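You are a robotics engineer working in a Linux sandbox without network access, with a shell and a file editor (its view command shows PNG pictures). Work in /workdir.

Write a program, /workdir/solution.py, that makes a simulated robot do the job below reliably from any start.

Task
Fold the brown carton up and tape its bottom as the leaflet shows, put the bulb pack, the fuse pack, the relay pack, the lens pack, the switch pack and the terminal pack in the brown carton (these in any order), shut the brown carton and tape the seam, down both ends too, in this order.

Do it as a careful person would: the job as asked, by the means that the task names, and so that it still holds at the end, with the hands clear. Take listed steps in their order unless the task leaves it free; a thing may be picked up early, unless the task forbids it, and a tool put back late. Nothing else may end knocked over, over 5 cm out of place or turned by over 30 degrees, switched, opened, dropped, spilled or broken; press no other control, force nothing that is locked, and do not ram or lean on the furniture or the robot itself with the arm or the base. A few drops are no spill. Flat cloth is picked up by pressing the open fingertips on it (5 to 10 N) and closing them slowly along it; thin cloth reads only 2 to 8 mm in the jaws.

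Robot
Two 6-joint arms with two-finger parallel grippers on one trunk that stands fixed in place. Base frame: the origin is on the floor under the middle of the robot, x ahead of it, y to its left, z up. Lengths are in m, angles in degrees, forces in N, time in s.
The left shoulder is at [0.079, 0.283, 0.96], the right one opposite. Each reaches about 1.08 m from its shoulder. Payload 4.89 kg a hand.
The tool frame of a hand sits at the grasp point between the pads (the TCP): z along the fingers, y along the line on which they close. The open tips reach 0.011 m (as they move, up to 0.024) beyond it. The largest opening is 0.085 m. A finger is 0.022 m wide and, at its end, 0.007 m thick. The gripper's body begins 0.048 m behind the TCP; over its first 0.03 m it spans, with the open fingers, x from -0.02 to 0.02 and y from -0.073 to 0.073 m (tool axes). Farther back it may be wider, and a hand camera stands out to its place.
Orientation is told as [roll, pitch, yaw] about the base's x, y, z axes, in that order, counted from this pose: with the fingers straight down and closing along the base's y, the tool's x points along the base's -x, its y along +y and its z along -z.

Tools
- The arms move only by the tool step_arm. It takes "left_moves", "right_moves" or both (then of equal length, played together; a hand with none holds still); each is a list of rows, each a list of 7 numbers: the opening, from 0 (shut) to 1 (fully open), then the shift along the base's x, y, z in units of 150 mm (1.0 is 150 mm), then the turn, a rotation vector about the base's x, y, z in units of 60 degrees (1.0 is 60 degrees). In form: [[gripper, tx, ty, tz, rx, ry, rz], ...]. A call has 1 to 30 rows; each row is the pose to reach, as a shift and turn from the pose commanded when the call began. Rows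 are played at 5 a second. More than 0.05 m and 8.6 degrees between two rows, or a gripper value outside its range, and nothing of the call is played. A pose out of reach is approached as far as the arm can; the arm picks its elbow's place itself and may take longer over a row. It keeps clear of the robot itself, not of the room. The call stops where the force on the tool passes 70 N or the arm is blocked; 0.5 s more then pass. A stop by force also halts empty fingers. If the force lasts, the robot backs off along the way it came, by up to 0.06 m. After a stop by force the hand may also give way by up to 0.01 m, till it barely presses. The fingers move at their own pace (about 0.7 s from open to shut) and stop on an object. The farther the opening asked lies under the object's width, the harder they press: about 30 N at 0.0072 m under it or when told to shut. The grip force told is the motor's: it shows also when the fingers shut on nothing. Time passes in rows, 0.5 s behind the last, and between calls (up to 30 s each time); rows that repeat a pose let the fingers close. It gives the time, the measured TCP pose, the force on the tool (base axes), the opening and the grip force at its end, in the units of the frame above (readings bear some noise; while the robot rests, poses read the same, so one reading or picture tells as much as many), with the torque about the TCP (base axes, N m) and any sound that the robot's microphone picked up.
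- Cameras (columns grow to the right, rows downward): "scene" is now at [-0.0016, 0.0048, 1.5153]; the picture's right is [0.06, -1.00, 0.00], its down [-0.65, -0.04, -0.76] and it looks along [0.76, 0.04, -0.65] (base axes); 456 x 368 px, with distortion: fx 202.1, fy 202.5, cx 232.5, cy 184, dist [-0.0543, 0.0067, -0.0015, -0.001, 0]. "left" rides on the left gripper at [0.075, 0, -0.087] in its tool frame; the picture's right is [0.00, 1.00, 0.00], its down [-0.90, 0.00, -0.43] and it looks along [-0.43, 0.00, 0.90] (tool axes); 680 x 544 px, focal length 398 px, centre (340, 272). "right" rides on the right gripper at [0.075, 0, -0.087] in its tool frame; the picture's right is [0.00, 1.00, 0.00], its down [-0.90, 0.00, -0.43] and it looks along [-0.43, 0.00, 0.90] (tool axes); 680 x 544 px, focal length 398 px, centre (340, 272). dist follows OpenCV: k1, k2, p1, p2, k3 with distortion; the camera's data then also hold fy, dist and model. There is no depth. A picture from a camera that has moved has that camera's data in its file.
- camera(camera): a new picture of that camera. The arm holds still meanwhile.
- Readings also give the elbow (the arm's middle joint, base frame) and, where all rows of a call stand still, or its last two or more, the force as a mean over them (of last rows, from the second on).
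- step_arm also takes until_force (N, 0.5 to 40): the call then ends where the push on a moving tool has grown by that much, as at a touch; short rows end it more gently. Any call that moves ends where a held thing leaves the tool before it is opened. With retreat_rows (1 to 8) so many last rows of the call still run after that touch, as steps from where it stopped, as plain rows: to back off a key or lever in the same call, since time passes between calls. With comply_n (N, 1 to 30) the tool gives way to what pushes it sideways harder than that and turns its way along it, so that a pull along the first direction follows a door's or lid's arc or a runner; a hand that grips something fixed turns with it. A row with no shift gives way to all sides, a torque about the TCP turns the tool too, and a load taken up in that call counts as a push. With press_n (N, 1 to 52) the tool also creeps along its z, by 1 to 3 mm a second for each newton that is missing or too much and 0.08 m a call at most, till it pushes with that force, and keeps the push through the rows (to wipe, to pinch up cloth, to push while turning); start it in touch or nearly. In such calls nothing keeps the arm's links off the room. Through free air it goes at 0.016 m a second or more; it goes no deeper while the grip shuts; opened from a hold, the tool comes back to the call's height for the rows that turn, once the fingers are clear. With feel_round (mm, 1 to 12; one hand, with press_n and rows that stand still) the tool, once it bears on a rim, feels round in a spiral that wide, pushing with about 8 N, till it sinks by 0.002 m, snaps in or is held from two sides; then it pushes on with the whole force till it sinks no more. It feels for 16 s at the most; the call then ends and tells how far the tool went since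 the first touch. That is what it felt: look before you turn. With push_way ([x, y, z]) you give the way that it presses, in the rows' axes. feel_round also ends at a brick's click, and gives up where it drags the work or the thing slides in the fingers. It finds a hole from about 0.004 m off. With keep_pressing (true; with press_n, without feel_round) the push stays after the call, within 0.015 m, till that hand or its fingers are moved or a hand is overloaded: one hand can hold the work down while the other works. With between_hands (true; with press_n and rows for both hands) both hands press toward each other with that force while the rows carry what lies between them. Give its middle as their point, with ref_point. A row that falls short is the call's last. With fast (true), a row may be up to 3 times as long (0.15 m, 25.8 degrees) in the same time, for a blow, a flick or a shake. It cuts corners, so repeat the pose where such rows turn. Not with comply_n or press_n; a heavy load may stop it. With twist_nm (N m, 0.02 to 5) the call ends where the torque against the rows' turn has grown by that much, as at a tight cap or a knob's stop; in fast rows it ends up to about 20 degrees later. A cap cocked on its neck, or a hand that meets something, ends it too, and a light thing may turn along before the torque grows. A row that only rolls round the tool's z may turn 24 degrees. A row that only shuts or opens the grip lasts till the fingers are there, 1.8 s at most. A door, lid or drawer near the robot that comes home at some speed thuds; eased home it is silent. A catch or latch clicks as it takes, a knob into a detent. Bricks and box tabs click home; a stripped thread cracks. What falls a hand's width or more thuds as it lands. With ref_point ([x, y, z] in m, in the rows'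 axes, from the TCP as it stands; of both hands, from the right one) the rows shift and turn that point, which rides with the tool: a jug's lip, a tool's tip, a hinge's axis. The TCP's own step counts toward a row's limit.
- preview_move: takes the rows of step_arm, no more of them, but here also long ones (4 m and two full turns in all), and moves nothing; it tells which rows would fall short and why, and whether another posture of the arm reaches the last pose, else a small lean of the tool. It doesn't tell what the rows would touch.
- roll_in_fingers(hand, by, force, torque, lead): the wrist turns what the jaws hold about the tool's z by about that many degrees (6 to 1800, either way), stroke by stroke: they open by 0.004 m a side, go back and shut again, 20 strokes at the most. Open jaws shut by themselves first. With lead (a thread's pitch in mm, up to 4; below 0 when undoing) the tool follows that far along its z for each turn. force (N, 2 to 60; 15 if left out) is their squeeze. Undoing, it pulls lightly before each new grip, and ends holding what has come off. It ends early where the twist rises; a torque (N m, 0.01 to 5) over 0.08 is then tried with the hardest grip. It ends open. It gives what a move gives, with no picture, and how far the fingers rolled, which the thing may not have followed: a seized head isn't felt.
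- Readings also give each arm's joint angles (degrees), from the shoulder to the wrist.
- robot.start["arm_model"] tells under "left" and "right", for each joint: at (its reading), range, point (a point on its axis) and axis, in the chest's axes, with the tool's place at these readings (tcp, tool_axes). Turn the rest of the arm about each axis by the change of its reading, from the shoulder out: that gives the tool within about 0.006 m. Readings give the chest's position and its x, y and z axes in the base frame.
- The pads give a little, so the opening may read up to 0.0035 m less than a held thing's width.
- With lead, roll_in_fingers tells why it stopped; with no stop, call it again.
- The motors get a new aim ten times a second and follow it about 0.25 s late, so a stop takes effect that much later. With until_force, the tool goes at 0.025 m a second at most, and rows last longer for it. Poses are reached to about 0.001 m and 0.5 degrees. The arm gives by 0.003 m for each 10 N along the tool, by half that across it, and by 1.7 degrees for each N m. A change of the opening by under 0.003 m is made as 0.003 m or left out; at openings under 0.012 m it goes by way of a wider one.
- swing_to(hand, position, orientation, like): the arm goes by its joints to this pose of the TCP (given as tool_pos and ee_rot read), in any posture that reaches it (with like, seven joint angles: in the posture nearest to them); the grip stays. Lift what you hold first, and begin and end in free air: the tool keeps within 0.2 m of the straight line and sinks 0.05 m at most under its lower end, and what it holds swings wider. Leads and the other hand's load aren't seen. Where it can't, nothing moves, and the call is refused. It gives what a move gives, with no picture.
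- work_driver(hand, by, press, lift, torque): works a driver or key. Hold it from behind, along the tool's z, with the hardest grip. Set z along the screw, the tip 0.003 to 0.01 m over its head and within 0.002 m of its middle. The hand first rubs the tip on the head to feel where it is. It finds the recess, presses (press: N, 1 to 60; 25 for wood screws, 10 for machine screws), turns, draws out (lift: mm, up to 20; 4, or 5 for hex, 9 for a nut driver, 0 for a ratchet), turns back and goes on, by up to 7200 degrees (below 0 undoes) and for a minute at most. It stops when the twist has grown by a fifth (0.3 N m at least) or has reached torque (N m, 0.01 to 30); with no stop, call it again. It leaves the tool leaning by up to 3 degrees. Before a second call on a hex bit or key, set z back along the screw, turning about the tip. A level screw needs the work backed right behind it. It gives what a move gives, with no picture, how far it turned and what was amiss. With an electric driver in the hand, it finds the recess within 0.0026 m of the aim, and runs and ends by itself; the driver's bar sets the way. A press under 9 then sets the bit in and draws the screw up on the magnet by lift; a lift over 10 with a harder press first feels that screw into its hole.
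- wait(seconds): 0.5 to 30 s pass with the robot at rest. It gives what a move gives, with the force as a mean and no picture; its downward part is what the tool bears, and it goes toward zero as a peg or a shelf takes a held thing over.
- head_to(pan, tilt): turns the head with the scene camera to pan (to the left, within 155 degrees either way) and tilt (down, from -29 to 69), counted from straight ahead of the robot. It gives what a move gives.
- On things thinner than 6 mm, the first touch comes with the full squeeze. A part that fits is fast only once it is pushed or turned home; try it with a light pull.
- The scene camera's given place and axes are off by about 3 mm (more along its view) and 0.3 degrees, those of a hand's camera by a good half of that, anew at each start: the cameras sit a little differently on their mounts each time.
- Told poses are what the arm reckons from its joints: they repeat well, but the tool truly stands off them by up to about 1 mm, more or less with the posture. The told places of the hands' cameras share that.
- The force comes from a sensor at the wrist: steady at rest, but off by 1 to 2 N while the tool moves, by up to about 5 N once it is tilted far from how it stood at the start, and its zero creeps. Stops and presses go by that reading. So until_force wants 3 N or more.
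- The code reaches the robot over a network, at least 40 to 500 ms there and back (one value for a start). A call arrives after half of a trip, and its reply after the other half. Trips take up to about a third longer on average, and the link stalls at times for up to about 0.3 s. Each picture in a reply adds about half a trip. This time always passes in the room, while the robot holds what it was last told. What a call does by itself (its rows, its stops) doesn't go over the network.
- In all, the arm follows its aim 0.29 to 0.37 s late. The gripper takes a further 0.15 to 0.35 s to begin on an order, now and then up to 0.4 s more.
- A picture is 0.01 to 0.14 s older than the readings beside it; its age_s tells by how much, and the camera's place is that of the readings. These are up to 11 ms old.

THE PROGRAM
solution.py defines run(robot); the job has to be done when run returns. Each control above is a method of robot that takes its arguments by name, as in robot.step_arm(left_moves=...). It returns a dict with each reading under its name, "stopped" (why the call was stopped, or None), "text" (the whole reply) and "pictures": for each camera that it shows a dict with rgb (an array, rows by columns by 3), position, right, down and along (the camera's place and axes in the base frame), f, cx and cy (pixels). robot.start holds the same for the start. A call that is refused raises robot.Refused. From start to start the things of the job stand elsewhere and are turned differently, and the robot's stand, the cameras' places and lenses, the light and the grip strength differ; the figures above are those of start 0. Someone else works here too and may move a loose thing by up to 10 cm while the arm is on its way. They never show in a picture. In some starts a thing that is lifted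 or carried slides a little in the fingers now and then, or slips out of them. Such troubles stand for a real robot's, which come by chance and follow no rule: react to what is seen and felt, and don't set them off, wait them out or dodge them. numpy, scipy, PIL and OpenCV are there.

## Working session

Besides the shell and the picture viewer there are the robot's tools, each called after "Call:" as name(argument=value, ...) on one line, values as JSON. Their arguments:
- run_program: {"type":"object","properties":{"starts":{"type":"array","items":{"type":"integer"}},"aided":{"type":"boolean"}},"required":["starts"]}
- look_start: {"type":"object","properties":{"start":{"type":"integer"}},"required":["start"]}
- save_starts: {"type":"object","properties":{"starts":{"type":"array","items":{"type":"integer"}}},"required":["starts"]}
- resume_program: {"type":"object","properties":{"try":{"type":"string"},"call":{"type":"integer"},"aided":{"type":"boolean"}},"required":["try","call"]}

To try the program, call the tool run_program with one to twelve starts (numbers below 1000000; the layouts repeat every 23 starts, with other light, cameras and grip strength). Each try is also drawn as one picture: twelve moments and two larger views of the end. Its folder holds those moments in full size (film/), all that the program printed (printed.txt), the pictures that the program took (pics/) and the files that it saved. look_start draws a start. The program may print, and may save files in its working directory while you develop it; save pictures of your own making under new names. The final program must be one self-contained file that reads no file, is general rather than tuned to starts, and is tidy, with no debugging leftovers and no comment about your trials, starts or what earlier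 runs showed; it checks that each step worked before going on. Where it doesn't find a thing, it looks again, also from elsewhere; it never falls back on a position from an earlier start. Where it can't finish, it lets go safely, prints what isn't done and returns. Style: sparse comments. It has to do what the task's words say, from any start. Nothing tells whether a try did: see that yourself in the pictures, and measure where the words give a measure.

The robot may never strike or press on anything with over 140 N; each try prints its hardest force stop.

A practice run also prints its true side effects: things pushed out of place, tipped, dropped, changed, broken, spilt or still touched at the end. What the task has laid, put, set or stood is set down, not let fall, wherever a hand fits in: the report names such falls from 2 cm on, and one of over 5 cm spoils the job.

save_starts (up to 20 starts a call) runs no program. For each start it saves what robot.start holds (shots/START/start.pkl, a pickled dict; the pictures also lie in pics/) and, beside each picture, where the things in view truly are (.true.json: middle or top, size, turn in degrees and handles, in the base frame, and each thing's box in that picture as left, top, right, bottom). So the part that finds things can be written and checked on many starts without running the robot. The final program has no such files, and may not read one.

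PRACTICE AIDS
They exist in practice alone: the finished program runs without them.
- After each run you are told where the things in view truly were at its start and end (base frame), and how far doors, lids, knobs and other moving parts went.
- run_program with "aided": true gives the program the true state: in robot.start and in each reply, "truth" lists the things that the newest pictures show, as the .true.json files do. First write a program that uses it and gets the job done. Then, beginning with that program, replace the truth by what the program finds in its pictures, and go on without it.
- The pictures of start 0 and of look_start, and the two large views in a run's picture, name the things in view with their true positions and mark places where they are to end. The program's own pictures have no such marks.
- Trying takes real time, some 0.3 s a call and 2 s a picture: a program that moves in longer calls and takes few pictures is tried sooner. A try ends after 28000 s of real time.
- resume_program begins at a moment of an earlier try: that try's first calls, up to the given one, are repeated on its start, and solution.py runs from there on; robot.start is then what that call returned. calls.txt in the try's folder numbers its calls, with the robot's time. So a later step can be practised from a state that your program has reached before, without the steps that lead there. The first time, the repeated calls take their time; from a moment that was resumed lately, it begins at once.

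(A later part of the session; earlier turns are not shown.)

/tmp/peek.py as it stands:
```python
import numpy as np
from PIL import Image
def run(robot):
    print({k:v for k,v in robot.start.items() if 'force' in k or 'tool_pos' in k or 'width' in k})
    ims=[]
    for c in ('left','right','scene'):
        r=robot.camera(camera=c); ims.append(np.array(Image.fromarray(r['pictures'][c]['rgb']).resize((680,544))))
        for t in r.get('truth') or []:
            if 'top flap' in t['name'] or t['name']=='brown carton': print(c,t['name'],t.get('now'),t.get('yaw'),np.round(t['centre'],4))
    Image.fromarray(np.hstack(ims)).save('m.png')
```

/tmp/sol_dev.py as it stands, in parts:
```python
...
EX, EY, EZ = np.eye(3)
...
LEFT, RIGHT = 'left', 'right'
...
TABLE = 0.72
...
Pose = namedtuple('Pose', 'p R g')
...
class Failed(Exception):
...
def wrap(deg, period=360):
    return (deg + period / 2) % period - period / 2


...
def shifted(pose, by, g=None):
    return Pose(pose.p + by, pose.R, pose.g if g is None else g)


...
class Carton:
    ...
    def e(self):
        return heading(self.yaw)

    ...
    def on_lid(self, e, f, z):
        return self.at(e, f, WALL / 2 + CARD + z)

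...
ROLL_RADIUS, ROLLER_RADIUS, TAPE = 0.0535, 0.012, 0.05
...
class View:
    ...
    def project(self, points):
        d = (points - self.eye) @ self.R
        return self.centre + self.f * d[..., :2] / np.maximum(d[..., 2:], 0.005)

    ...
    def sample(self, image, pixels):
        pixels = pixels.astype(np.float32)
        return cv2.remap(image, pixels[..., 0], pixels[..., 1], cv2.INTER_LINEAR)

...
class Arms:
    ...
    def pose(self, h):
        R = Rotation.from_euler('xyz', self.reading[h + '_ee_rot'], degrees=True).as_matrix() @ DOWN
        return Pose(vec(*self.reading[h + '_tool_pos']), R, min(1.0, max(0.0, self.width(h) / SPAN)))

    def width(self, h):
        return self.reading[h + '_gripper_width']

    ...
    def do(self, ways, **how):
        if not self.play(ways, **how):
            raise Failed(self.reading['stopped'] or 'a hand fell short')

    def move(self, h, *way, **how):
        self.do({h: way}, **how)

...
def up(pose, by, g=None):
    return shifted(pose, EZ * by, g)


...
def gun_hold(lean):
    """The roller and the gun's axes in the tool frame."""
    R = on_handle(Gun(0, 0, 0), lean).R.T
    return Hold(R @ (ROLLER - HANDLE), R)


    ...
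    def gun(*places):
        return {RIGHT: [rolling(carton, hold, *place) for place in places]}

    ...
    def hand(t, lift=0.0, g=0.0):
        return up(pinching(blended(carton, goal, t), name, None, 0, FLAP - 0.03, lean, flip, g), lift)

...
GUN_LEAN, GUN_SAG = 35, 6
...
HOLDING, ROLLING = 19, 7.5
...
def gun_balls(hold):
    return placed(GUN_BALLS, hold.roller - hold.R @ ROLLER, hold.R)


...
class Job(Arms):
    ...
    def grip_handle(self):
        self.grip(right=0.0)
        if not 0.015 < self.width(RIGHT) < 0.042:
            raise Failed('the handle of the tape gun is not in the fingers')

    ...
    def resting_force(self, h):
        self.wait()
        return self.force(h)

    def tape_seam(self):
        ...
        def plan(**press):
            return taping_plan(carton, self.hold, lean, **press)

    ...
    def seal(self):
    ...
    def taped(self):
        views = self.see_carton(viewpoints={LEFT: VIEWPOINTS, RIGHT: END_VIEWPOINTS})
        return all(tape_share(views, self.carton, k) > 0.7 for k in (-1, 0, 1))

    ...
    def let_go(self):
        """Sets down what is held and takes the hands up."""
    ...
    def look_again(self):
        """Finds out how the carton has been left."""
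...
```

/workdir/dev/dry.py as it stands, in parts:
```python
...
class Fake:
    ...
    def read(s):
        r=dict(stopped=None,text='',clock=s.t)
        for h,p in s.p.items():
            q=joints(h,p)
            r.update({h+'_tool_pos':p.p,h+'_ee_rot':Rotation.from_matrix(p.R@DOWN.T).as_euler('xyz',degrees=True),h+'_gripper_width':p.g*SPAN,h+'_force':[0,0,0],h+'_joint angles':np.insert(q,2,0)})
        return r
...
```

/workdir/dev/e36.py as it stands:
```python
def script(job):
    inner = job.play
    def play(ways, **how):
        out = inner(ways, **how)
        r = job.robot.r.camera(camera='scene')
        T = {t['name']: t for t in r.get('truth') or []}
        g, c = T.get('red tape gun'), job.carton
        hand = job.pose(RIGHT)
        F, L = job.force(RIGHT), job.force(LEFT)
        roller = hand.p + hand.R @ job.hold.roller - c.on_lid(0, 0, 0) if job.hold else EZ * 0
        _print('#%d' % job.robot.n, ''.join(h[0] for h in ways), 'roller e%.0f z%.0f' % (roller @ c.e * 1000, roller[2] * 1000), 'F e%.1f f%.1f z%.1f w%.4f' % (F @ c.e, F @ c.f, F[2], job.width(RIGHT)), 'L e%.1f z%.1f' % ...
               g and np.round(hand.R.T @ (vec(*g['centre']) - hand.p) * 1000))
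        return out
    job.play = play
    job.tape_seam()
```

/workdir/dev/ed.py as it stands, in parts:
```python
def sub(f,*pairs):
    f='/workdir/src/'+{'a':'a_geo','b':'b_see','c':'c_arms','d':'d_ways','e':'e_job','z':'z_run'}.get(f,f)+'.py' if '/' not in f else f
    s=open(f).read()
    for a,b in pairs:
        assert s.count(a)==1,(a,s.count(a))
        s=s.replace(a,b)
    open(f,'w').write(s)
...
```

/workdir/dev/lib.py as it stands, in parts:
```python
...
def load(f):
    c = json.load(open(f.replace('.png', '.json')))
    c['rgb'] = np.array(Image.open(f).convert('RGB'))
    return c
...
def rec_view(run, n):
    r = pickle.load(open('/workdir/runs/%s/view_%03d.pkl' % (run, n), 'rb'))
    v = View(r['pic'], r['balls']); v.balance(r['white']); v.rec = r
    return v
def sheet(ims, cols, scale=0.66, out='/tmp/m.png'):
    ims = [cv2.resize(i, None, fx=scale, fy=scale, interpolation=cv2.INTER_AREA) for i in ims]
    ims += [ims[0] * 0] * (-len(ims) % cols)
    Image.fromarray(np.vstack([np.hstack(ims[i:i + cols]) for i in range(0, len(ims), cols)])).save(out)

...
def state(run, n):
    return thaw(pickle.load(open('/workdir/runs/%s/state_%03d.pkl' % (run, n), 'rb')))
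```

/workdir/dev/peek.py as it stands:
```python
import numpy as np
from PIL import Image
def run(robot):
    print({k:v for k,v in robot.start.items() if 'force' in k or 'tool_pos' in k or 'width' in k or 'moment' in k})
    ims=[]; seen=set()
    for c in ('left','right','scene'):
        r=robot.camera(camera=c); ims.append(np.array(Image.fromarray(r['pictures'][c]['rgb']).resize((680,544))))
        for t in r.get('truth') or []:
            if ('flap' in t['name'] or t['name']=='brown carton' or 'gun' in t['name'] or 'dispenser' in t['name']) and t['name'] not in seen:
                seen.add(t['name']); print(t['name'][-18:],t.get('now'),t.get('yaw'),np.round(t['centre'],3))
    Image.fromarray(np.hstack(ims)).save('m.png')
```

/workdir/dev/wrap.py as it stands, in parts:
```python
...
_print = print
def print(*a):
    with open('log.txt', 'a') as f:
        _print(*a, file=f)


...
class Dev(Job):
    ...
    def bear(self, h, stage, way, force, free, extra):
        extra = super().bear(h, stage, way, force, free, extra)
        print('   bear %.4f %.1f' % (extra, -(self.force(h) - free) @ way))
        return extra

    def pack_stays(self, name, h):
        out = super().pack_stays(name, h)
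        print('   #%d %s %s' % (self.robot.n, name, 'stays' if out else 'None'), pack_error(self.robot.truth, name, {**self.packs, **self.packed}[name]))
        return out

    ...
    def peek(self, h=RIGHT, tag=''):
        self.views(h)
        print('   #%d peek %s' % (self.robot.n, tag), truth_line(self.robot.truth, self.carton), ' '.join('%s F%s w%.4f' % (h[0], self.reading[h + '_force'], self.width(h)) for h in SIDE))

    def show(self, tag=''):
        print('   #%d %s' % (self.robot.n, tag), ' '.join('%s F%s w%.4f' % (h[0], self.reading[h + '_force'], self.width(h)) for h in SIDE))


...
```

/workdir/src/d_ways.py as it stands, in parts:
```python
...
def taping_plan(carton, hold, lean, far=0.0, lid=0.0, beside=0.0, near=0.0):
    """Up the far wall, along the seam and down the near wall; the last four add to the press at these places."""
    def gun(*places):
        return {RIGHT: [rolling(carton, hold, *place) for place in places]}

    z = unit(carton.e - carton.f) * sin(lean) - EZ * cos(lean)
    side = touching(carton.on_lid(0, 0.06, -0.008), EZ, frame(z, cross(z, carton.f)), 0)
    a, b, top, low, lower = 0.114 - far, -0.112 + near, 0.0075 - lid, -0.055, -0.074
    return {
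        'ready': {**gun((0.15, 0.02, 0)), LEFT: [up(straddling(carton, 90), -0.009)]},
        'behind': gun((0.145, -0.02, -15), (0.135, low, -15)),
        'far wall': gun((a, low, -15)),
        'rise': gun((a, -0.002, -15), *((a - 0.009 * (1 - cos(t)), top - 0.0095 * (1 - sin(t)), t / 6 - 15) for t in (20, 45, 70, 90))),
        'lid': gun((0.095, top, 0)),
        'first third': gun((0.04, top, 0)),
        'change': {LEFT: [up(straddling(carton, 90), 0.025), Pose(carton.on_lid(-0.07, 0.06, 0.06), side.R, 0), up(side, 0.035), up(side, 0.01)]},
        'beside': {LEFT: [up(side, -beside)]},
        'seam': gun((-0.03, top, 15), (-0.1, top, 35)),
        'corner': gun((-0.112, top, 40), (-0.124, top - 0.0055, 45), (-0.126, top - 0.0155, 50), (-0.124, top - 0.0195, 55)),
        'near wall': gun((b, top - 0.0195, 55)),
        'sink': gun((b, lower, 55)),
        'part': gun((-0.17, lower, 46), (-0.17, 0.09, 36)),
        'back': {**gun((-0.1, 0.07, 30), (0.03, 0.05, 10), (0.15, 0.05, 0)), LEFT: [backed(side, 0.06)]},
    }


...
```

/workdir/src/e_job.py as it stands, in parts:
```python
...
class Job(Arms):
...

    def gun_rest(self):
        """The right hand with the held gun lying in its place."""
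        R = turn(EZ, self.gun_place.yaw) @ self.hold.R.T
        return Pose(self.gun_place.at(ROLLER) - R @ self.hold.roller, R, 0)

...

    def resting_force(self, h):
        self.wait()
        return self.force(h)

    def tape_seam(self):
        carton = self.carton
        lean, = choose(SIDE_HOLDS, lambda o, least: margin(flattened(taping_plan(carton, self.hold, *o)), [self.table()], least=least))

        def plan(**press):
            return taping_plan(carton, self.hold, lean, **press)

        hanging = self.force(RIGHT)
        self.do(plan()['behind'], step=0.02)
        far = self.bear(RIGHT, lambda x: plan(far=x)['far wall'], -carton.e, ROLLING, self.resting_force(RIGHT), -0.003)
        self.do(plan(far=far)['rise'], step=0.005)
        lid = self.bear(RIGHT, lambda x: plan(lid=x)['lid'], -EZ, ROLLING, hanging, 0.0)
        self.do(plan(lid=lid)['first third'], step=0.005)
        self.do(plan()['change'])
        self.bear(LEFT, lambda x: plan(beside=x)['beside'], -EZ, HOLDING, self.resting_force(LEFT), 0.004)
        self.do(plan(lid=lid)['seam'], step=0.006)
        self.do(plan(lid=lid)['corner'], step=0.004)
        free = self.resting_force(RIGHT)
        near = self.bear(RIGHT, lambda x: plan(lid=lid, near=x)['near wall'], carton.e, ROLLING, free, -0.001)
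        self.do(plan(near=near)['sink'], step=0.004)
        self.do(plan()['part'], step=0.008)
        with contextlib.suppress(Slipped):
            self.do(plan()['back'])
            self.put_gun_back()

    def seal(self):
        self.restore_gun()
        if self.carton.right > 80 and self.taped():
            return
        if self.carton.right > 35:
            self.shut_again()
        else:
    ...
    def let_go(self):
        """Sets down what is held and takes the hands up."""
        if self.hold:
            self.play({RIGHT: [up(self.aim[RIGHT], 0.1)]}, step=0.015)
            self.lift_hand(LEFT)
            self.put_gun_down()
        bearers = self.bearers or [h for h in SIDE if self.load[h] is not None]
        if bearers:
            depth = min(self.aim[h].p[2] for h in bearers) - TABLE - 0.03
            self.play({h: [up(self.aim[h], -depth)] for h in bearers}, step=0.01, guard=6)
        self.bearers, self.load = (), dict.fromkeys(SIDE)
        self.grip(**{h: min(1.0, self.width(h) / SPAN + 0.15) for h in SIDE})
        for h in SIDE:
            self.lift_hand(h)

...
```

Call:
resume_program(try="056_start20", call=115, aided=true)

```text
start 20: the program crashed; ended at 300 s after 0 calls; force stops 0; side effects: post carton back bottom is still touched; post carton front bottom is still touched; post gun is still touched; picture: runs/058_start20/film.png
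truly, at the start (base frame, m): brown carton middle [0.77, -0.234, 0.722], turned -87.0 degrees; bulb pack middle [0.82, -0.03, 0.742], turned 35.0 degrees; brown carton inside top [0.727, -0.236, 0.798], turned -87.0 degrees; fuse pack middle [0.893, 0.017, 0.742], turned 30.0 degrees; relay pack middle [0.777, 0.038, 0.742], turned 34.0 degrees; lens pack middle [0.85, 0.084, 0.742], turned 37.0 degrees; switch pack middle [0.734, 0.105, 0.742], turned 31.0 degrees; terminal pack middle [0.806, 0.151, 0.742], turned 33.0 degrees; brown carton left bottom flap middle [0.686, -0.208, 0.728], turned to 0.0 degrees (shut 90.0, open 0.0); brown carton front bottom flap middle [0.683, -0.238, 0.722], turned to 0.0 degrees (shut 90.0, open 0.0); brown carton left wall middle [0.768, -0.204, 0.728], turned to 2.0 degrees (shut 90.0, open 0.0); brown carton back bottom flap middle [0.691, -0.388, 0.731], turned to 0.0 degrees (shut 90.0, open 0.0); brown carton back wall middle [0.777, -0.384, 0.731], turned to 178.0 degrees (shut 90.0, open 0.0); brown carton left top flap middle [0.85, -0.2, 0.728], turned to 0.0 degrees (shut 90.0, open 0.0); green packing tray middle [0.813, 0.061, 0.726], turned 33.0 degrees; brown carton front top flap middle [0.856, -0.23, 0.722], turned to 0.0 degrees (shut 90.0, open 0.0)
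truly, at the end (base frame, m): brown carton middle [0.64, -0.192, 0.844], turned -44.0 degrees; brown carton inside top [0.693, -0.136, 0.886], turned -44.0 degrees; relay pack middle [0.777, 0.038, 0.742], turned 34.0 degrees; lens pack middle [0.85, 0.084, 0.742], turned 37.0 degrees; switch pack middle [0.734, 0.105, 0.742], turned 31.0 degrees; terminal pack middle [0.806, 0.151, 0.742], turned 33.0 degrees; brown carton left bottom flap middle [0.644, -0.09, 0.888], turned to 90.0 degrees (shut 90.0, open 0.0); brown carton front bottom flap middle [0.666, -0.164, 0.892], turned to 90.3 degrees (shut 90.0, open 0.0); brown carton back bottom flap middle [0.722, -0.11, 0.892], turned to 90.3 degrees (shut 90.0, open 0.0); red tape gun middle [0.837, -0.272, 1.057], turned 44.0 degrees; brown carton left wall middle [0.617, -0.063, 0.844], turned to 89.0 degrees (shut 90.0, open 0.0); brown carton back wall middle [0.748, -0.083, 0.844], turned to 91.0 degrees (shut 90.0, open 0.0); brown carton right bottom flap middle [0.744, -0.185, 0.888], turned to 90.0 degrees (shut 90.0, open 0.0); brown carton left top flap middle [0.617, -0.063, 0.761], turned to -0.4 degrees (shut 90.0, open 0.0); brown carton right wall middle [0.771, -0.211, 0.844], turned to 89.0 degrees (shut 90.0, open 0.0); brown carton front top flap middle [0.64, -0.191, 0.758], turned to 1.5 degrees (shut 90.0, open 0.0)
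truly, parts that move: brown carton left bottom flap turns from 90 (shut) to 0 (open) degrees: 0 at the start, 0 to 92.7 on the way, 90 at the end; brown carton front bottom flap turns from 90 (shut) to 0 (open) degrees: 0 at the start, 0 to 90.3 on the way, 90.3 at the end; brown carton left wall turns from 90 (shut) to 0 (open) degrees: 2 at the start, 2 to 135 on the way, 89 at the end; brown carton back bottom flap turns from 90 (shut) to 0 (open) degrees: 0 at the start, -16.4 to 90.3 on the way, 90.3 at the end; brown carton back wall turns from 90 (shut) to 0 (open) degrees: 178 at the start, 45 to 178 on the way, 91 at the end; brown carton left top flap turns from 90 (shut) to 0 (open) degrees: 0 at the start, -0.4 to 0 on the way, -0.4 at the end; brown carton front top flap turns from 90 (shut) to 0 (open) degrees: 0 at the start, 0 to 5.4 on the way, 1.5 at the end; brown carton back top flap turns from 90 (shut) to 0 (open) degrees: 0 at the start, 0 to 4 on the way, 4 at the end
FAILED #115 AttributeError("Can't get local object 'script.<locals>.play'") ['mark:2251', 'dump:2224']
Traceback (most recent call last):
  File "solution.py", line 2316, in run
    job.mark('end')
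    ~~~~~~~~^^^^^^^
  File "solution.py", line 2251, in mark
    dump('state', {k: freeze(v) for k, v in vars(self).items() if k not in ('robot', 'reading')})
    ~~~~^^^^^^^^^^^^^^^^^^^^^^^^^^^^^^^^^^^^^^^^^^^^^^^^^^^^^^^^^^^^^^^^^^^^^^^^^^^^^^^^^^^^^^^^^
  File "solution.py", line 2224, in dump
    pickle.dump(data, open('%s_%03d.pkl' % (kind, LAST['job'].robot.n), 'wb'))
    ~~~~~~~~~~~^^^^^^^^^^^^^^^^^^^^^^^^^^^^^^^^^^^^^^^^^^^^^^^^^^^^^^^^^^^^^^^
AttributeError: Can't get local object 'script.<locals>.play'
```

```bash
cd /workdir && python3 - <<'EOF'
s=open('dev/e36.py').read()
s=s.replace("inner = job.play\n    def play(ways, **how):\n        out = inner(ways, **how)","inner = Job.play\n    def play(job, ways, **how):\n        out = inner(job, ways, **how)").replace("job.play = play","Dev.play = play").replace("        return out\n","        if job.robot.n > 135: raise SystemError\n        return out\n")
open('dev/e36.py','w').write(s)
EOF
dev/build dev/e36.py 056_start20/state_115.pkl
```

```text
2333 lines
```

Call:
resume_program(try="056_start20", call=115, aided=true)

```text
start 20: the program ran to its end; ended at 342 s after 34 calls; force stops 0; side effects: post gun is still touched; picture: runs/059_start20/film.png
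truly, at the start (base frame, m): brown carton middle [0.77, -0.234, 0.722], turned -87.0 degrees; bulb pack middle [0.82, -0.03, 0.742], turned 35.0 degrees; brown carton inside top [0.727, -0.236, 0.798], turned -87.0 degrees; fuse pack middle [0.893, 0.017, 0.742], turned 30.0 degrees; relay pack middle [0.777, 0.038, 0.742], turned 34.0 degrees; lens pack middle [0.85, 0.084, 0.742], turned 37.0 degrees; switch pack middle [0.734, 0.105, 0.742], turned 31.0 degrees; terminal pack middle [0.806, 0.151, 0.742], turned 33.0 degrees; brown carton left bottom flap middle [0.686, -0.208, 0.728], turned to 0.0 degrees (shut 90.0, open 0.0); brown carton front bottom flap middle [0.683, -0.238, 0.722], turned to 0.0 degrees (shut 90.0, open 0.0); brown carton left wall middle [0.768, -0.204, 0.728], turned to 2.0 degrees (shut 90.0, open 0.0); brown carton back bottom flap middle [0.691, -0.388, 0.731], turned to 0.0 degrees (shut 90.0, open 0.0); brown carton back wall middle [0.777, -0.384, 0.731], turned to 178.0 degrees (shut 90.0, open 0.0); brown carton left top flap middle [0.85, -0.2, 0.728], turned to 0.0 degrees (shut 90.0, open 0.0); green packing tray middle [0.813, 0.061, 0.726], turned 33.0 degrees; brown carton front top flap middle [0.856, -0.23, 0.722], turned to 0.0 degrees (shut 90.0, open 0.0)
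truly, at the end (base frame, m): brown carton middle [0.322, 0.259, 0.131], turned -38.0 degrees; bulb pack middle [0.82, -0.03, 0.742], turned 35.0 degrees; fuse pack middle [0.893, 0.017, 0.742], turned 30.0 degrees; relay pack middle [0.777, 0.038, 0.742], turned 34.0 degrees; lens pack middle [0.85, 0.084, 0.742], turned 37.0 degrees; switch pack middle [0.734, 0.105, 0.742], turned 31.0 degrees; terminal pack middle [0.806, 0.151, 0.742], turned 33.0 degrees; red tape gun middle [0.753, -0.201, 1.031], turned -137.0 degrees; green packing tray middle [0.813, 0.061, 0.726], turned 33.0 degrees
truly, parts that move: brown carton left bottom flap turns from 90 (shut) to 0 (open) degrees: 0 at the start, 0 to 90 on the way, 90 at the end; brown carton front bottom flap turns from 90 (shut) to 0 (open) degrees: 0 at the start, 0 to 90.3 on the way, 90.3 at the end; brown carton left wall turns from 90 (shut) to 0 (open) degrees: 2 at the start, 2 to 89 on the way, 89 at the end; brown carton back bottom flap turns from 90 (shut) to 0 (open) degrees: 0 at the start, 0 to 90.3 on the way, 90.3 at the end; brown carton back wall turns from 90 (shut) to 0 (open) degrees: 178 at the start, 91 to 178 on the way, 91 at the end; brown carton left top flap turns from 90 (shut) to 0 (open) degrees: 0 at the start, -0.4 to 0 on the way, -0.4 at the end; brown carton front top flap turns from 90 (shut) to 0 (open) degrees: 0 at the start, 0 to 2 on the way, 2 at the end; brown carton right bottom flap turns from 90 (shut) to 0 (open) degrees: 90 at the start, 90 to 90 on the way, 90 at the end
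#116 r roller e135 z-55 F e-0.6 f-1.8 z-5.7 w0.0219 L e3.2 z20.2 [-33.  18.  34.]
#118 r roller e123 z-57 F e3.7 f-1.7 z-4.8 w0.0219 L e2.7 z20.2 [-33.  18.  34.]
#120 r roller e122 z-57 F e5.2 f-1.5 z-5.0 w0.0219 L e3.0 z19.9 [-33.  18.  34.]
#122 r roller e122 z-57 F e6.2 f-1.8 z-5.1 w0.0219 L e2.5 z19.9 [-33.  18.  34.]
#124 r roller e121 z-57 F e6.3 f-1.6 z-5.6 w0.0219 L e2.0 z20.0 [-33.  18.  34.]
#126 r roller e111 z10 F e6.5 f-2.6 z-1.1 w0.0225 L e0.1 z19.5 [-33.  19.  34.]
#127 r roller e108 z10 F e8.1 f-1.3 z1.3 w0.0231 L e0.1 z19.4 [-32.  19.  34.]
#129 r roller e108 z10 F e8.0 f-1.4 z3.3 w0.0231 L e-0.2 z19.6 [-32.  20.  34.]
#131 r roller e55 z11 F e7.8 f-0.4 z4.2 w0.0327 L e0.1 z19.5 [-30.  31.  31.]
#133 l roller e40 z6 F e-1.0 f-1.8 z-5.3 w0.0219 L e1.1 z-0.7 [-43.  17.  34.]
#135 l roller e40 z6 F e-0.9 f-1.7 z-5.0 w0.0219 L e1.6 z-0.4 [-43.  17.  33.]
#137 l roller e40 z6 F e-0.4 f-1.6 z-5.1 w0.0219 L e1.8 z-0.3 [-43.  17.  33.]
FAILED #137 SystemError() ['tape_seam:1749', 'bear:2258', 'bear:1724', 'do:865', 'play:2330']
```

```bash
cd /workdir && grep -h -E "hold |bear" runs/056_start{21,22,23,26,28,30,38}/log.txt | awk '{printf "%s ", $0; if (NR%6==0) printf "\n"}' | sed 's/  */ /g' | cut -c1-150; cp dev/peek.py solution.py; grep -n -E "^(LONG|ROLLER|ROLL|HANDLE|GUN_BALLS|TABLE|SPAN)" src/a_geo.py
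```

```text
 bear 0.0154 18.8 #128 hold 0.1922 38.7 bear 0.0058 6.4 bear 0.0000 7.8 bear 0.0104 19.0 bear 0.0021 7.1 
 bear 0.0190 19.2 #511 hold 0.1923 37.8 bear 0.0077 6.7 bear 0.0040 9.2 bear 0.0112 20.3 bear 0.0024 6.8 
 bear 0.0160 19.7 #100 hold 0.1934 46.3 bear 0.0077 6.5 bear 0.0011 7.3 bear 0.0102 18.4 bear -0.0010 7.4 
 bear 0.0160 18.3 #422 hold 0.1958 44.7 bear 0.0076 6.5 bear 0.0037 7.2 bear 0.0108 19.5 bear 0.0005 7.0 
 bear 0.0158 19.3 #103 hold 0.1927 44.2 bear 0.0053 6.4 bear 0.0000 6.8 bear 0.0080 17.7 bear 0.0073 5.6 
 bear 0.0160 19.1 #506 hold 0.1938 44.5 bear 0.0053 7.0 bear 0.0007 7.3 bear 0.0105 19.3 bear 0.0042 6.2 
 bear 0.0154 19.1 #101 hold 0.1942 45.6 bear 0.0062 6.1 bear 0.0000 7.3 bear 0.0080 18.3 bear -0.0002 6.8 
 bear 0.0160 18.2 #444 hold 0.1958 44.4 bear 0.0066 6.3 bear 0.0027 8.5 bear 0.0080 18.0 bear 0.0006 7.2 
 bear 0.0157 18.8 #101 hold 0.1924 46.3 bear 0.0044 7.3 bear 0.0007 8.6 bear 0.0080 19.6 bear -0.0010 6.9 
 bear 0.0160 18.6 #416 hold 0.1944 46.2 bear 0.0033 6.4 bear 0.0032 8.2 bear 0.0098 18.5 bear 0.0018 7.0 
 bear 0.0146 18.5 #118 hold 0.1932 39.0 bear 0.0036 6.5 bear 0.0012 7.3 bear 0.0080 19.0 bear 0.0012 7.0 
 bear 0.0158 19.4 #449 hold 0.1936 36.0 bear 0.0051 6.4 bear 0.0040 7.4 bear 0.0080 17.2 bear 0.0044 6.6 
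 bear 0.0148 20.3 #100 hold 0.1937 35.4 bear 0.0036 7.0 bear 0.0000 7.1 bear 0.0080 18.4 bear 0.0020 7.8 
 bear 0.0160 19.6 #404 hold 0.1928 35.1 bear 0.0049 6.8 bear 0.0040 9.3 bear 0.0097 18.6 bear 0.0011 7.1 
19:TABLE = 0.72
20:LONG, SHORT, WALL, FLAP, CARD = 0.21, 0.15, 0.096, 0.076, 0.0036
22:SPAN = 0.085
325:HANDLE, ROLL, ROLLER = vec(0.045, 0, 0.004), vec(0.129, 0.027, 0), vec(0.2345, -0.032, 0)
326:ROLL_RADIUS, ROLLER_RADIUS, TAPE = 0.0535, 0.012, 0.05
327:GUN_BALLS = np.array([[-0.045, 0, 0, 0.02], [0, 0, 0, 0.02], [0.07, 0.02, 0, 0.03], [0.129, 0.027, 0, 0.059],
```

Call:
resume_program(try="056_start31", call=116, aided=true)

```text
start 31: the program ran to its end; ended at 307 s after 3 calls; force stops 0; side effects: post carton back bottom is still touched; post carton front bottom is still touched; post gun is still touched; picture: runs/060_start31/film.png
truly, at the start (base frame, m): brown carton middle [0.812, -0.126, 0.722], turned -96.0 degrees; bulb pack middle [0.717, 0.058, 0.742], turned 9.0 degrees; brown carton inside top [0.77, -0.121, 0.798], turned -96.0 degrees; fuse pack middle [0.802, 0.069, 0.742], turned 4.0 degrees; relay pack middle [0.707, 0.138, 0.742], turned 8.0 degrees; lens pack middle [0.793, 0.148, 0.742], turned 11.0 degrees; switch pack middle [0.698, 0.217, 0.742], turned 5.0 degrees; terminal pack middle [0.783, 0.227, 0.742], turned 7.0 degrees; brown carton front bottom flap middle [0.726, -0.117, 0.722], turned to 0.0 degrees (shut 90.0, open 0.0); brown carton left bottom flap middle [0.733, -0.087, 0.728], turned to 0.0 degrees (shut 90.0, open 0.0); brown carton back bottom flap middle [0.71, -0.266, 0.731], turned to 0.0 degrees (shut 90.0, open 0.0); green packing tray middle [0.75, 0.143, 0.726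], turned 7.0 degrees; brown carton left wall middle [0.815, -0.096, 0.728], turned to 2.0 degrees (shut 90.0, open 0.0); brown carton back wall middle [0.796, -0.275, 0.731], turned to 178.0 degrees (shut 90.0, open 0.0); brown carton left top flap middle [0.897, -0.104, 0.728], turned to 0.0 degrees (shut 90.0, open 0.0); brown carton front top flap middle [0.898, -0.135, 0.722], turned to 0.0 degrees (shut 90.0, open 0.0)
truly, at the end (base frame, m): brown carton middle [0.679, -0.207, 0.844], turned -45.0 degrees; bulb pack middle [0.717, 0.058, 0.742], turned 9.0 degrees; brown carton inside top [0.733, -0.152, 0.886], turned -45.0 degrees; fuse pack middle [0.802, 0.069, 0.742], turned 4.0 degrees; relay pack middle [0.707, 0.138, 0.742], turned 8.0 degrees; lens pack middle [0.793, 0.148, 0.742], turned 11.0 degrees; switch pack middle [0.698, 0.217, 0.742], turned 5.0 degrees; terminal pack middle [0.783, 0.227, 0.742], turned 7.0 degrees; brown carton left bottom flap middle [0.685, -0.106, 0.888], turned to 90.0 degrees (shut 90.0, open 0.0); brown carton front bottom flap middle [0.706, -0.18, 0.892], turned to 90.3 degrees (shut 90.0, open 0.0); brown carton back bottom flap middle [0.763, -0.127, 0.892], turned to 90.3 degrees (shut 90.0, open 0.0); brown carton left wall middle [0.659, -0.078, 0.844], turned to 88.5 degrees (shut 90.0, open 0.0); brown carton back wall middle [0.79, -0.1, 0.844], turned to 91.5 degrees (shut 90.0, open 0.0); brown carton right bottom flap middle [0.784, -0.201, 0.888], turned to 90.0 degrees (shut 90.0, open 0.0); brown carton left top flap middle [0.659, -0.078, 0.761], turned to -0.6 degrees (shut 90.0, open 0.0); brown carton right wall middle [0.81, -0.229, 0.844], turned to 88.5 degrees (shut 90.0, open 0.0)
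truly, parts that move: brown carton front bottom flap turns from 90 (shut) to 0 (open) degrees: 0 at the start, 0 to 90.3 on the way, 90.3 at the end; brown carton left bottom flap turns from 90 (shut) to 0 (open) degrees: 0 at the start, -0.4 to 92.6 on the way, 90 at the end; brown carton back bottom flap turns from 90 (shut) to 0 (open) degrees: 0 at the start, -11.2 to 90.3 on the way, 90.3 at the end; brown carton left wall turns from 90 (shut) to 0 (open) degrees: 2 at the start, 2 to 135 on the way, 88.5 at the end; brown carton back wall turns from 90 (shut) to 0 (open) degrees: 178 at the start, 45 to 178 on the way, 91.5 at the end; brown carton left top flap turns from 90 (shut) to 0 (open) degrees: 0 at the start, -0.6 to 0 on the way, -0.6 at the end; brown carton front top flap turns from 90 (shut) to 0 (open) degrees: 0 at the start, -0.1 to 6.2 on the way, 3.1 at the end; brown carton back top flap turns from 90 (shut) to 0 (open) degrees: 0 at the start, 0 to 3.5 on the way, 3.5 at the end
{'left_tool_pos': [0.6957, -0.1196, 0.9101], 'left_force': [0.4, 0.5, 18.5], 'left_moment': [-0.15, 0.16, -0.04], 'left_gripper_width': 0.0716, 'left_gripper_force': 5.5, 'right_tool_pos': [0.8805, -0.3106, 1.0198], 'right_force': [0.9, -2.5, 4.2], 'right_moment': [-0.34, 0.01, 0.0], 'right_gripper_width': 0.0224, 'right_gripper_force': 15.6}
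brown carton None -45.0 [ 0.679 -0.207  0.844]
n left bottom flap 90.0 None [ 0.685 -0.106  0.888]
 front bottom flap 90.3 None [ 0.706 -0.18   0.892]
n back bottom flap 90.3 None [ 0.763 -0.127  0.892]
 right bottom flap 90.0 None [ 0.784 -0.201  0.888]
rton left top flap -0.6 None [ 0.659 -0.078  0.761]
```

View /workdir/runs/060_start31/m.png

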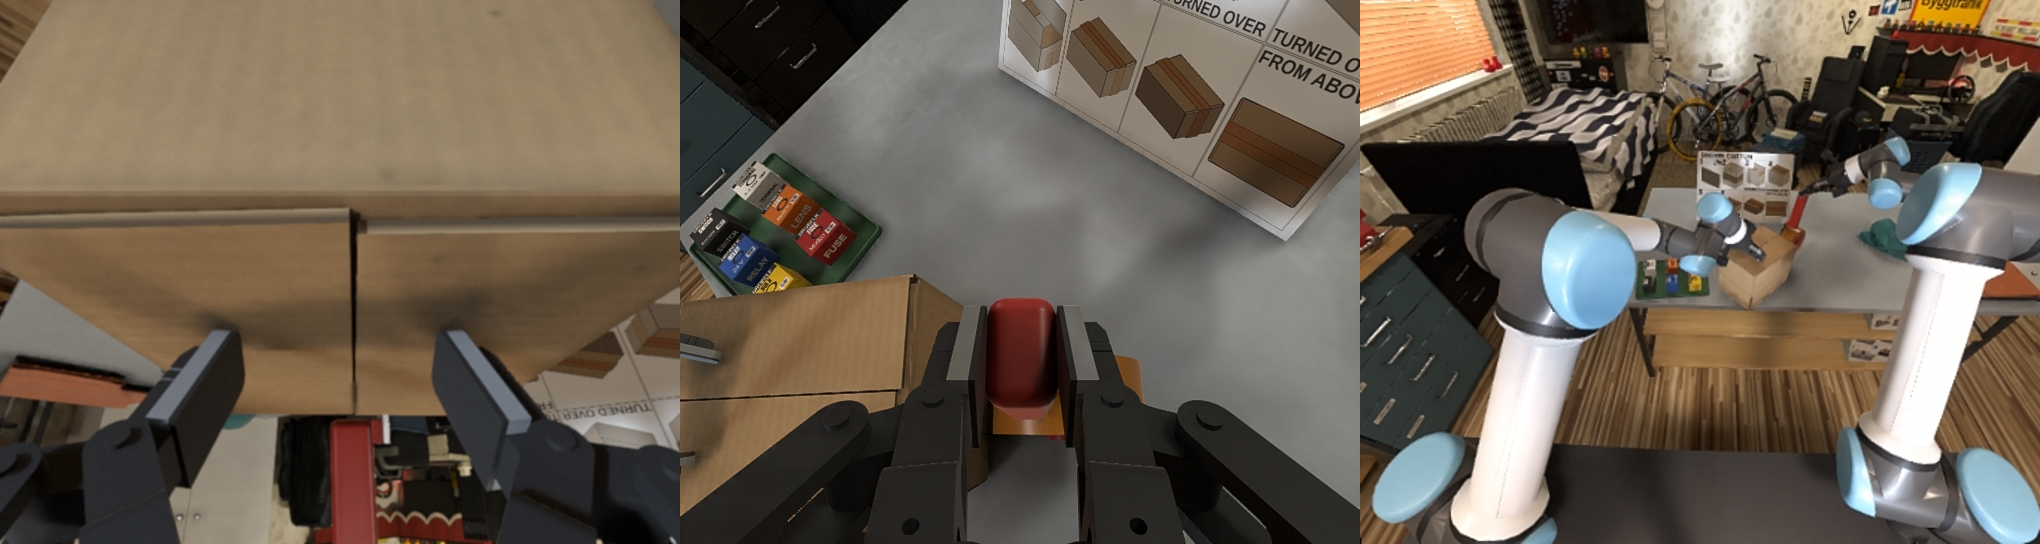

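```bash
cd /workdir && sed -n '/^def find_roller/,/^def [a-z_]*(/p' src/b_see.py; sed -n '/^def tape_share/,$p' src/b_see.py; cat dev/sv2.py; cat dev/lib.py | head -60; grep -n camera runs/056_start20/calls.txt | sed -n 12,22p;  grep -n camera runs/056_start24/calls.txt | sed -n 12,22p
```

```text
def find_roller(view, empty, hand, hold):
    """The hold with the roller where its tape has come into the picture; the jaws fix the plane that it lies in."""
    ahead, _, across = (hand.R @ hold.R).T
    a, b = np.meshgrid(np.arange(-0.05, 0.04, 0.001), np.arange(-0.08, 0.08, 0.001), indexing='ij')
    pixels = view.project(hand.p + hand.R @ hold.roller + a[..., None] * ahead + b[..., None] * across)
    tint = view.sample(view.tint, pixels)
    new = np.linalg.norm(tint - empty.sample(empty.tint, pixels), axis=2) > 0.07
    tape = (new & (tint[..., 1] > 0.2) & (np.abs(tint[..., 2]) < 0.09) & (view.sample(view.open, pixels) > 0)).astype(np.float32)
    pattern = np.full((26, 58), -1.0, np.float32)
    pattern[:18, 5:53] = 1
    score = cv2.matchTemplate(tape, pattern, cv2.TM_CCORR) / (pattern > 0).sum()
    i, j = np.unravel_index(score.argmax(), score.shape)
    if score[i, j] < 0.6:
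        return None
    roller = hold.roller + hold.R @ vec(a[i + 18, 0] - ROLLER_RADIUS - 0.001, 0, b[0, j + 29] - 0.0005)
    return gun_hold(90 - math.degrees(math.atan2(-roller[0], roller[2])) - 1.2)._replace(roller=roller)


def tape_share(views, carton, k):
def tape_share(views, carton, k):
    """How much of the seam (k is 0) or of the top of an end wall (k is 1 or -1) is under tape."""
    if k:
        line, normal = [carton.on_lid(k * (LONG / 2 + CARD), 0, -z) for z in np.linspace(0.01, 0.032, 8)], k * carton.e
    else:
        line, normal = [carton.on_lid(s, 0, 0) for s in np.linspace(-0.095, 0.095, 20)], EZ
    points = np.array(line)[:, None] + vec(-0.052, -0.008, 0.008, 0.052)[:, None] * carton.f
    view = max(views, key=lambda view: unit(view.eye - line[4]) @ normal)
    warm = view.sample(view.tint, view.project(points))[..., 1]
    return float((warm[:, 1:3].min(axis=1) > warm[:, ::3].min(axis=1) + 0.04).mean())
import sys,pickle,numpy as np
from PIL import Image, ImageDraw
# sv2.py RUN start:n,n start:n ...  (plain pictures, four to a row)
ims=[]
for a in sys.argv[2:]:
    s,ns=a.split(':')
    for n in ns.split(','):
        r=pickle.load(open('/workdir/runs/%s_start%s/view_%03d.pkl'%(sys.argv[1],s,int(n)),'rb'))
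        im=Image.fromarray(np.asarray(r['pic']['rgb'],np.uint8)).resize((408,326)); ImageDraw.Draw(im).text((4,4),'%s #%s %s'%(s,n,r['h']),fill=(0,255,0)); ims.append(np.array(im))
k=min(4,len(ims)); ims+=[ims[0]*0]*(-len(ims)%k)
Image.fromarray(np.vstack([np.hstack(ims[i:i+k]) for i in range(0,len(ims),k)])).save('/tmp/m.png')
import glob, json, sys, time
import numpy as np
from PIL import Image
np.set_printoptions(linewidth=200, suppress=True, precision=4)
for f in sorted(glob.glob('/workdir/src/[a-y]_*.py')):
    exec(compile(open(f).read(), f, 'exec'), globals())
def load(f):
    c = json.load(open(f.replace('.png', '.json')))
    c['rgb'] = np.array(Image.open(f).convert('RGB'))
    return c
def hand_of(c, g):
    R = np.column_stack([c['right'], c['down'], c['along']]) @ np.column_stack([(0, 1, 0), (-0.903, 0, -0.43), (-0.43, 0, 0.903)]).T
    return Pose(vec(*c['position']) - R @ vec(0.075, 0, -0.087), R, g)
def view(f, g=1, white=None):
    c = load(f); v = View(c, hand_balls(hand_of(c, g)))
    v.white = table_white(v) if white is None else white
    v.balance(v.white)
    return v
def draw(v, boxes, col=(0, 255, 0)):
    im = v.rgb.clip(0, 255).astype(np.uint8).copy()
    im[v.open == 0] = im[v.open == 0] // 2 + np.array([0, 0, 90], np.uint8)
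    P, _ = edge_points(boxes, 0.003)
    for u in v.project(P[~blocked(v.eye, P, boxes)]):
        if abs(u).max() < 2000: cv2.circle(im, tuple(np.rint(u).astype(int)), 0, col, -1)
    return im
import pickle
def rec_view(run, n):
    r = pickle.load(open('/workdir/runs/%s/view_%03d.pkl' % (run, n), 'rb'))
    v = View(r['pic'], r['balls']); v.balance(r['white']); v.rec = r
    return v
def sheet(ims, cols, scale=0.66, out='/tmp/m.png'):
    ims = [cv2.resize(i, None, fx=scale, fy=scale, interpolation=cv2.INTER_AREA) for i in ims]
    ims += [ims[0] * 0] * (-len(ims) % cols)
    Image.fromarray(np.vstack([np.hstack(ims[i:i + cols]) for i in range(0, len(ims), cols)])).save(out)

def thaw(v):
    if isinstance(v, tuple) and len(v) == 3 and isinstance(v[0], str) and v[0] == '@': return globals()[v[1]](**v[2])
    if isinstance(v, dict): return {k: thaw(x) for k, x in v.items()}
    return v
def state(run, n):
    return thaw(pickle.load(open('/workdir/runs/%s/state_%03d.pkl' % (run, n), 'rb')))
52:52 138.0 s camera
58:58 161.2 s camera
59:59 161.6 s camera
64:64 174.1 s camera
65:65 174.4 s camera
72:72 197.4 s camera
73:73 197.7 s camera
77:77 210.1 s camera
78:78 210.4 s camera
97:97 256.2 s camera
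101:101 266.8 s camera
52:52 144.4 s camera
59:59 168.7 s camera
60:60 169.1 s camera
64:64 181.6 s camera
65:65 181.9 s camera
84:84 227.7 s camera
88:88 238.9 s camera
92:92 249.4 s camera
98:98 262.6 s camera
102:102 276.0 s camera
155:155 388.6 s camera
```

```bash
cd /workdir && cat > /tmp/r.py <<'EOF'
exec(open('/workdir/dev/lib.py').read())
ims=[]
for run,n in (('056_start20',115),('056_start24',102),('056_start26',101),('056_start31',115)):
    v=rec_view(run,n); e=rec_view(run,n-4); st=state(run,n); hand=Pose(**v.rec['pose']['right'])
    hold=gun_hold(GUN_LEAN+GUN_SAG)
    ahead, _, across = (hand.R @ hold.R).T
    a, b = np.meshgrid(np.arange(-0.05, 0.04, 0.001), np.arange(-0.08, 0.08, 0.001), indexing='ij')
    pixels = v.project(hand.p + hand.R @ hold.roller + a[..., None] * ahead + b[..., None] * across)
    tint = v.sample(v.tint, pixels)
    new = np.linalg.norm(tint - e.sample(e.tint, pixels), axis=2) > 0.07
    tape = (new & (tint[..., 1] > 0.2) & (np.abs(tint[..., 2]) < 0.09) & (v.sample(v.open, pixels) > 0))
    rgb=v.sample(v.rgb,pixels).clip(0,255).astype(np.uint8); er=e.sample(e.rgb,pixels).clip(0,255).astype(np.uint8)
    ims.append(cv2.resize(np.vstack([rgb,er,np.dstack([tape*255,tape*255,new*255]).astype(np.uint8)]),None,fx=2.5,fy=2.5,interpolation=0))
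sheet(ims,4,1)
EOF
python3 /tmp/r.py
```

```text
(no output)
```

View /tmp/m.png

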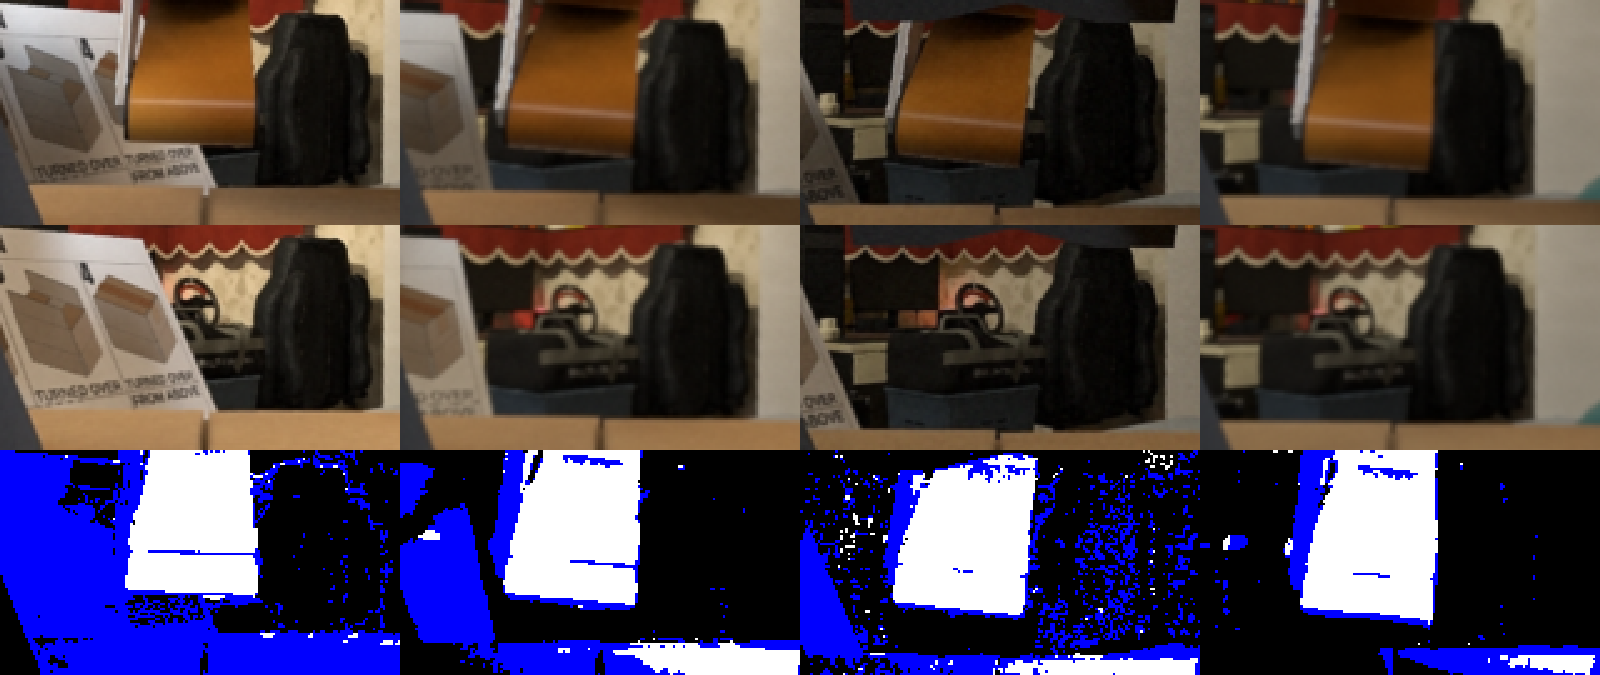

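```bash
cd /workdir && cat dev/ed.py && python3 - <<'EOF'
exec(open('/workdir/dev/ed.py').read())
sub('e',("""        self.do(plan()['behind'], step=0.02)
        far = self.bear(RIGHT, lambda x: plan(far=x)['far wall'], -carton.e, ROLLING, self.resting_force(RIGHT), -0.003)
        self.do(plan(far=far)['rise'], step=0.005)
        lid = self.bear(RIGHT, lambda x: plan(lid=x)['lid'], -EZ, ROLLING, hanging, 0.0)
        self.do(plan(lid=lid)['first third'], step=0.005)
        self.do(plan()['change'])
""","""        self.do(plan()['behind'], step=0.02)
        free = self.resting_force(RIGHT)
        if free[2] > hanging[2] + 3:
            self.grip_gun_anew()
            raise Failed('the tape gun has slid through the fingers')

        def rolls():
            return (self.resting_force(RIGHT) - hanging) @ carton.e < 4.5

        far = self.bear(RIGHT, lambda x: plan(far=x)['far wall'], -carton.e, ROLLING, free, -0.003)
        self.do(plan(far=far)['rise'], step=0.005)
        for lid in np.arange(-0.001, -0.035, -0.003):
            self.do(plan(lid=lid)['lid'], step=0.003)
            if rolls():
                break
        else:
            raise Failed('the roller does not get onto the lid')
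        lid = self.bear(RIGHT, lambda x: plan(lid=x)['lid'], -EZ, ROLLING, hanging, lid)
        self.do(plan(lid=lid)['first third'], step=0.005)
        if not rolls():
            raise Failed('the tape gun is stuck')
        self.do(plan()['change'])
"""),
("self.do(plan(near=near)['sink'], step=0.004)\n        self.do(plan()['part'], step=0.008)","self.do(plan(lid=lid, near=near)['sink'], step=0.004)\n        self.do(plan(lid=lid)['part'], step=0.008)"),
("            self.do(plan()['back'])","            self.do(plan(lid=lid)['back'])"),
("""    def gun_rest(self):""","""    def grip_gun_anew(self):
        \"\"\"Lets the fingers slide down the handle of a gun that has come to stand on its roller.\"\"\"
        hand, self.load[RIGHT] = self.aim[RIGHT], None
        ahead = hand.R @ self.hold.R[:, 0]
        slid = (TABLE + ROLLER_RADIUS - (hand.p + hand.R @ self.hold.roller)[2]) / ahead[2]
        self.move(RIGHT, shifted(hand, ahead * slid, 0.31), step=0.008, guard=30)
        self.grip_handle()
        self.load[RIGHT] = gun_balls(self.hold)

    def gun_rest(self):"""),
("self.play({RIGHT: [up(self.aim[RIGHT], 0.1)]}, step=0.015)","self.play({RIGHT: [up(self.aim[RIGHT], 0.13)]}, step=0.015)"))
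sub('d',("a, b, top, low, lower = 0.114 - far, -0.112 + near, 0.0075 - lid, -0.055, -0.074","a, b, top, low, lower = 0.114 - far, -0.112 + near, 0.0075 - lid, -0.055, -0.072 - lid"),
("'part': gun((-0.17, lower, 46), (-0.17, 0.09, 36)),","'part': gun((-0.17, lower, 46), (-0.17, 0.09, 36)),"),
("gun((-0.1, 0.07, 30), (0.03, 0.05, 10), (0.15, 0.05, 0))","gun((-0.1, top + 0.064, 30), (0.03, top + 0.044, 10), (0.15, top + 0.044, 0))"))
s=open('/workdir/dev/wrap.py').read()
s=s.replace("""    def pack_stays(self, name, h):""","""    def resting_force(self, h):
        F = super().resting_force(h)
        if self.hold and h == RIGHT:
            c, hand = self.carton, self.pose(h)
            r = hand.p + hand.R @ self.hold.roller - c.on_lid(0, 0, 0)
            print('      #%d e%.0f z%.0f Fe%.1f f%.1f z%.1f w%.4f' % (self.robot.n, r @ c.e * 1000, r[2] * 1000, F @ c.e, F @ c.f, F[2], self.width(h)))
        return F

    def pack_stays(self, name, h):""")
open('/workdir/dev/wrap.py','w').write(s)
EOF
cat > dev/e37.py <<'EOF'
def script(job):
    job.show('hanging')
    try:
        job.tape_seam()
        _print('taped', job.taped())
    except Failed:
        job.peek(); job.let_go(); job.look_again(); job.seal()
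EOF
dev/build dev/e37.py 056_start20/state_115.pkl
```

```text
def sub(f,*pairs):
    f='/workdir/src/'+{'a':'a_geo','b':'b_see','c':'c_arms','d':'d_ways','e':'e_job','z':'z_run'}.get(f,f)+'.py' if '/' not in f else f
    s=open(f).read()
    for a,b in pairs:
        assert s.count(a)==1,(a,s.count(a))
        s=s.replace(a,b)
    open(f,'w').write(s)
def cut(f,a,b,new):
    f='/workdir/src/'+{'a':'a_geo','b':'b_see','c':'c_arms','d':'d_ways','e':'e_job','z':'z_run'}.get(f,f)+'.py' if '/' not in f else f
    s=open(f).read(); assert s.count(a)==1,(a,s.count(a))
    i=s.index(a); j=s.index(b,i+1) if b else len(s)
    open(f,'w').write(s[:i]+new+s[j:])
2357 lines
```

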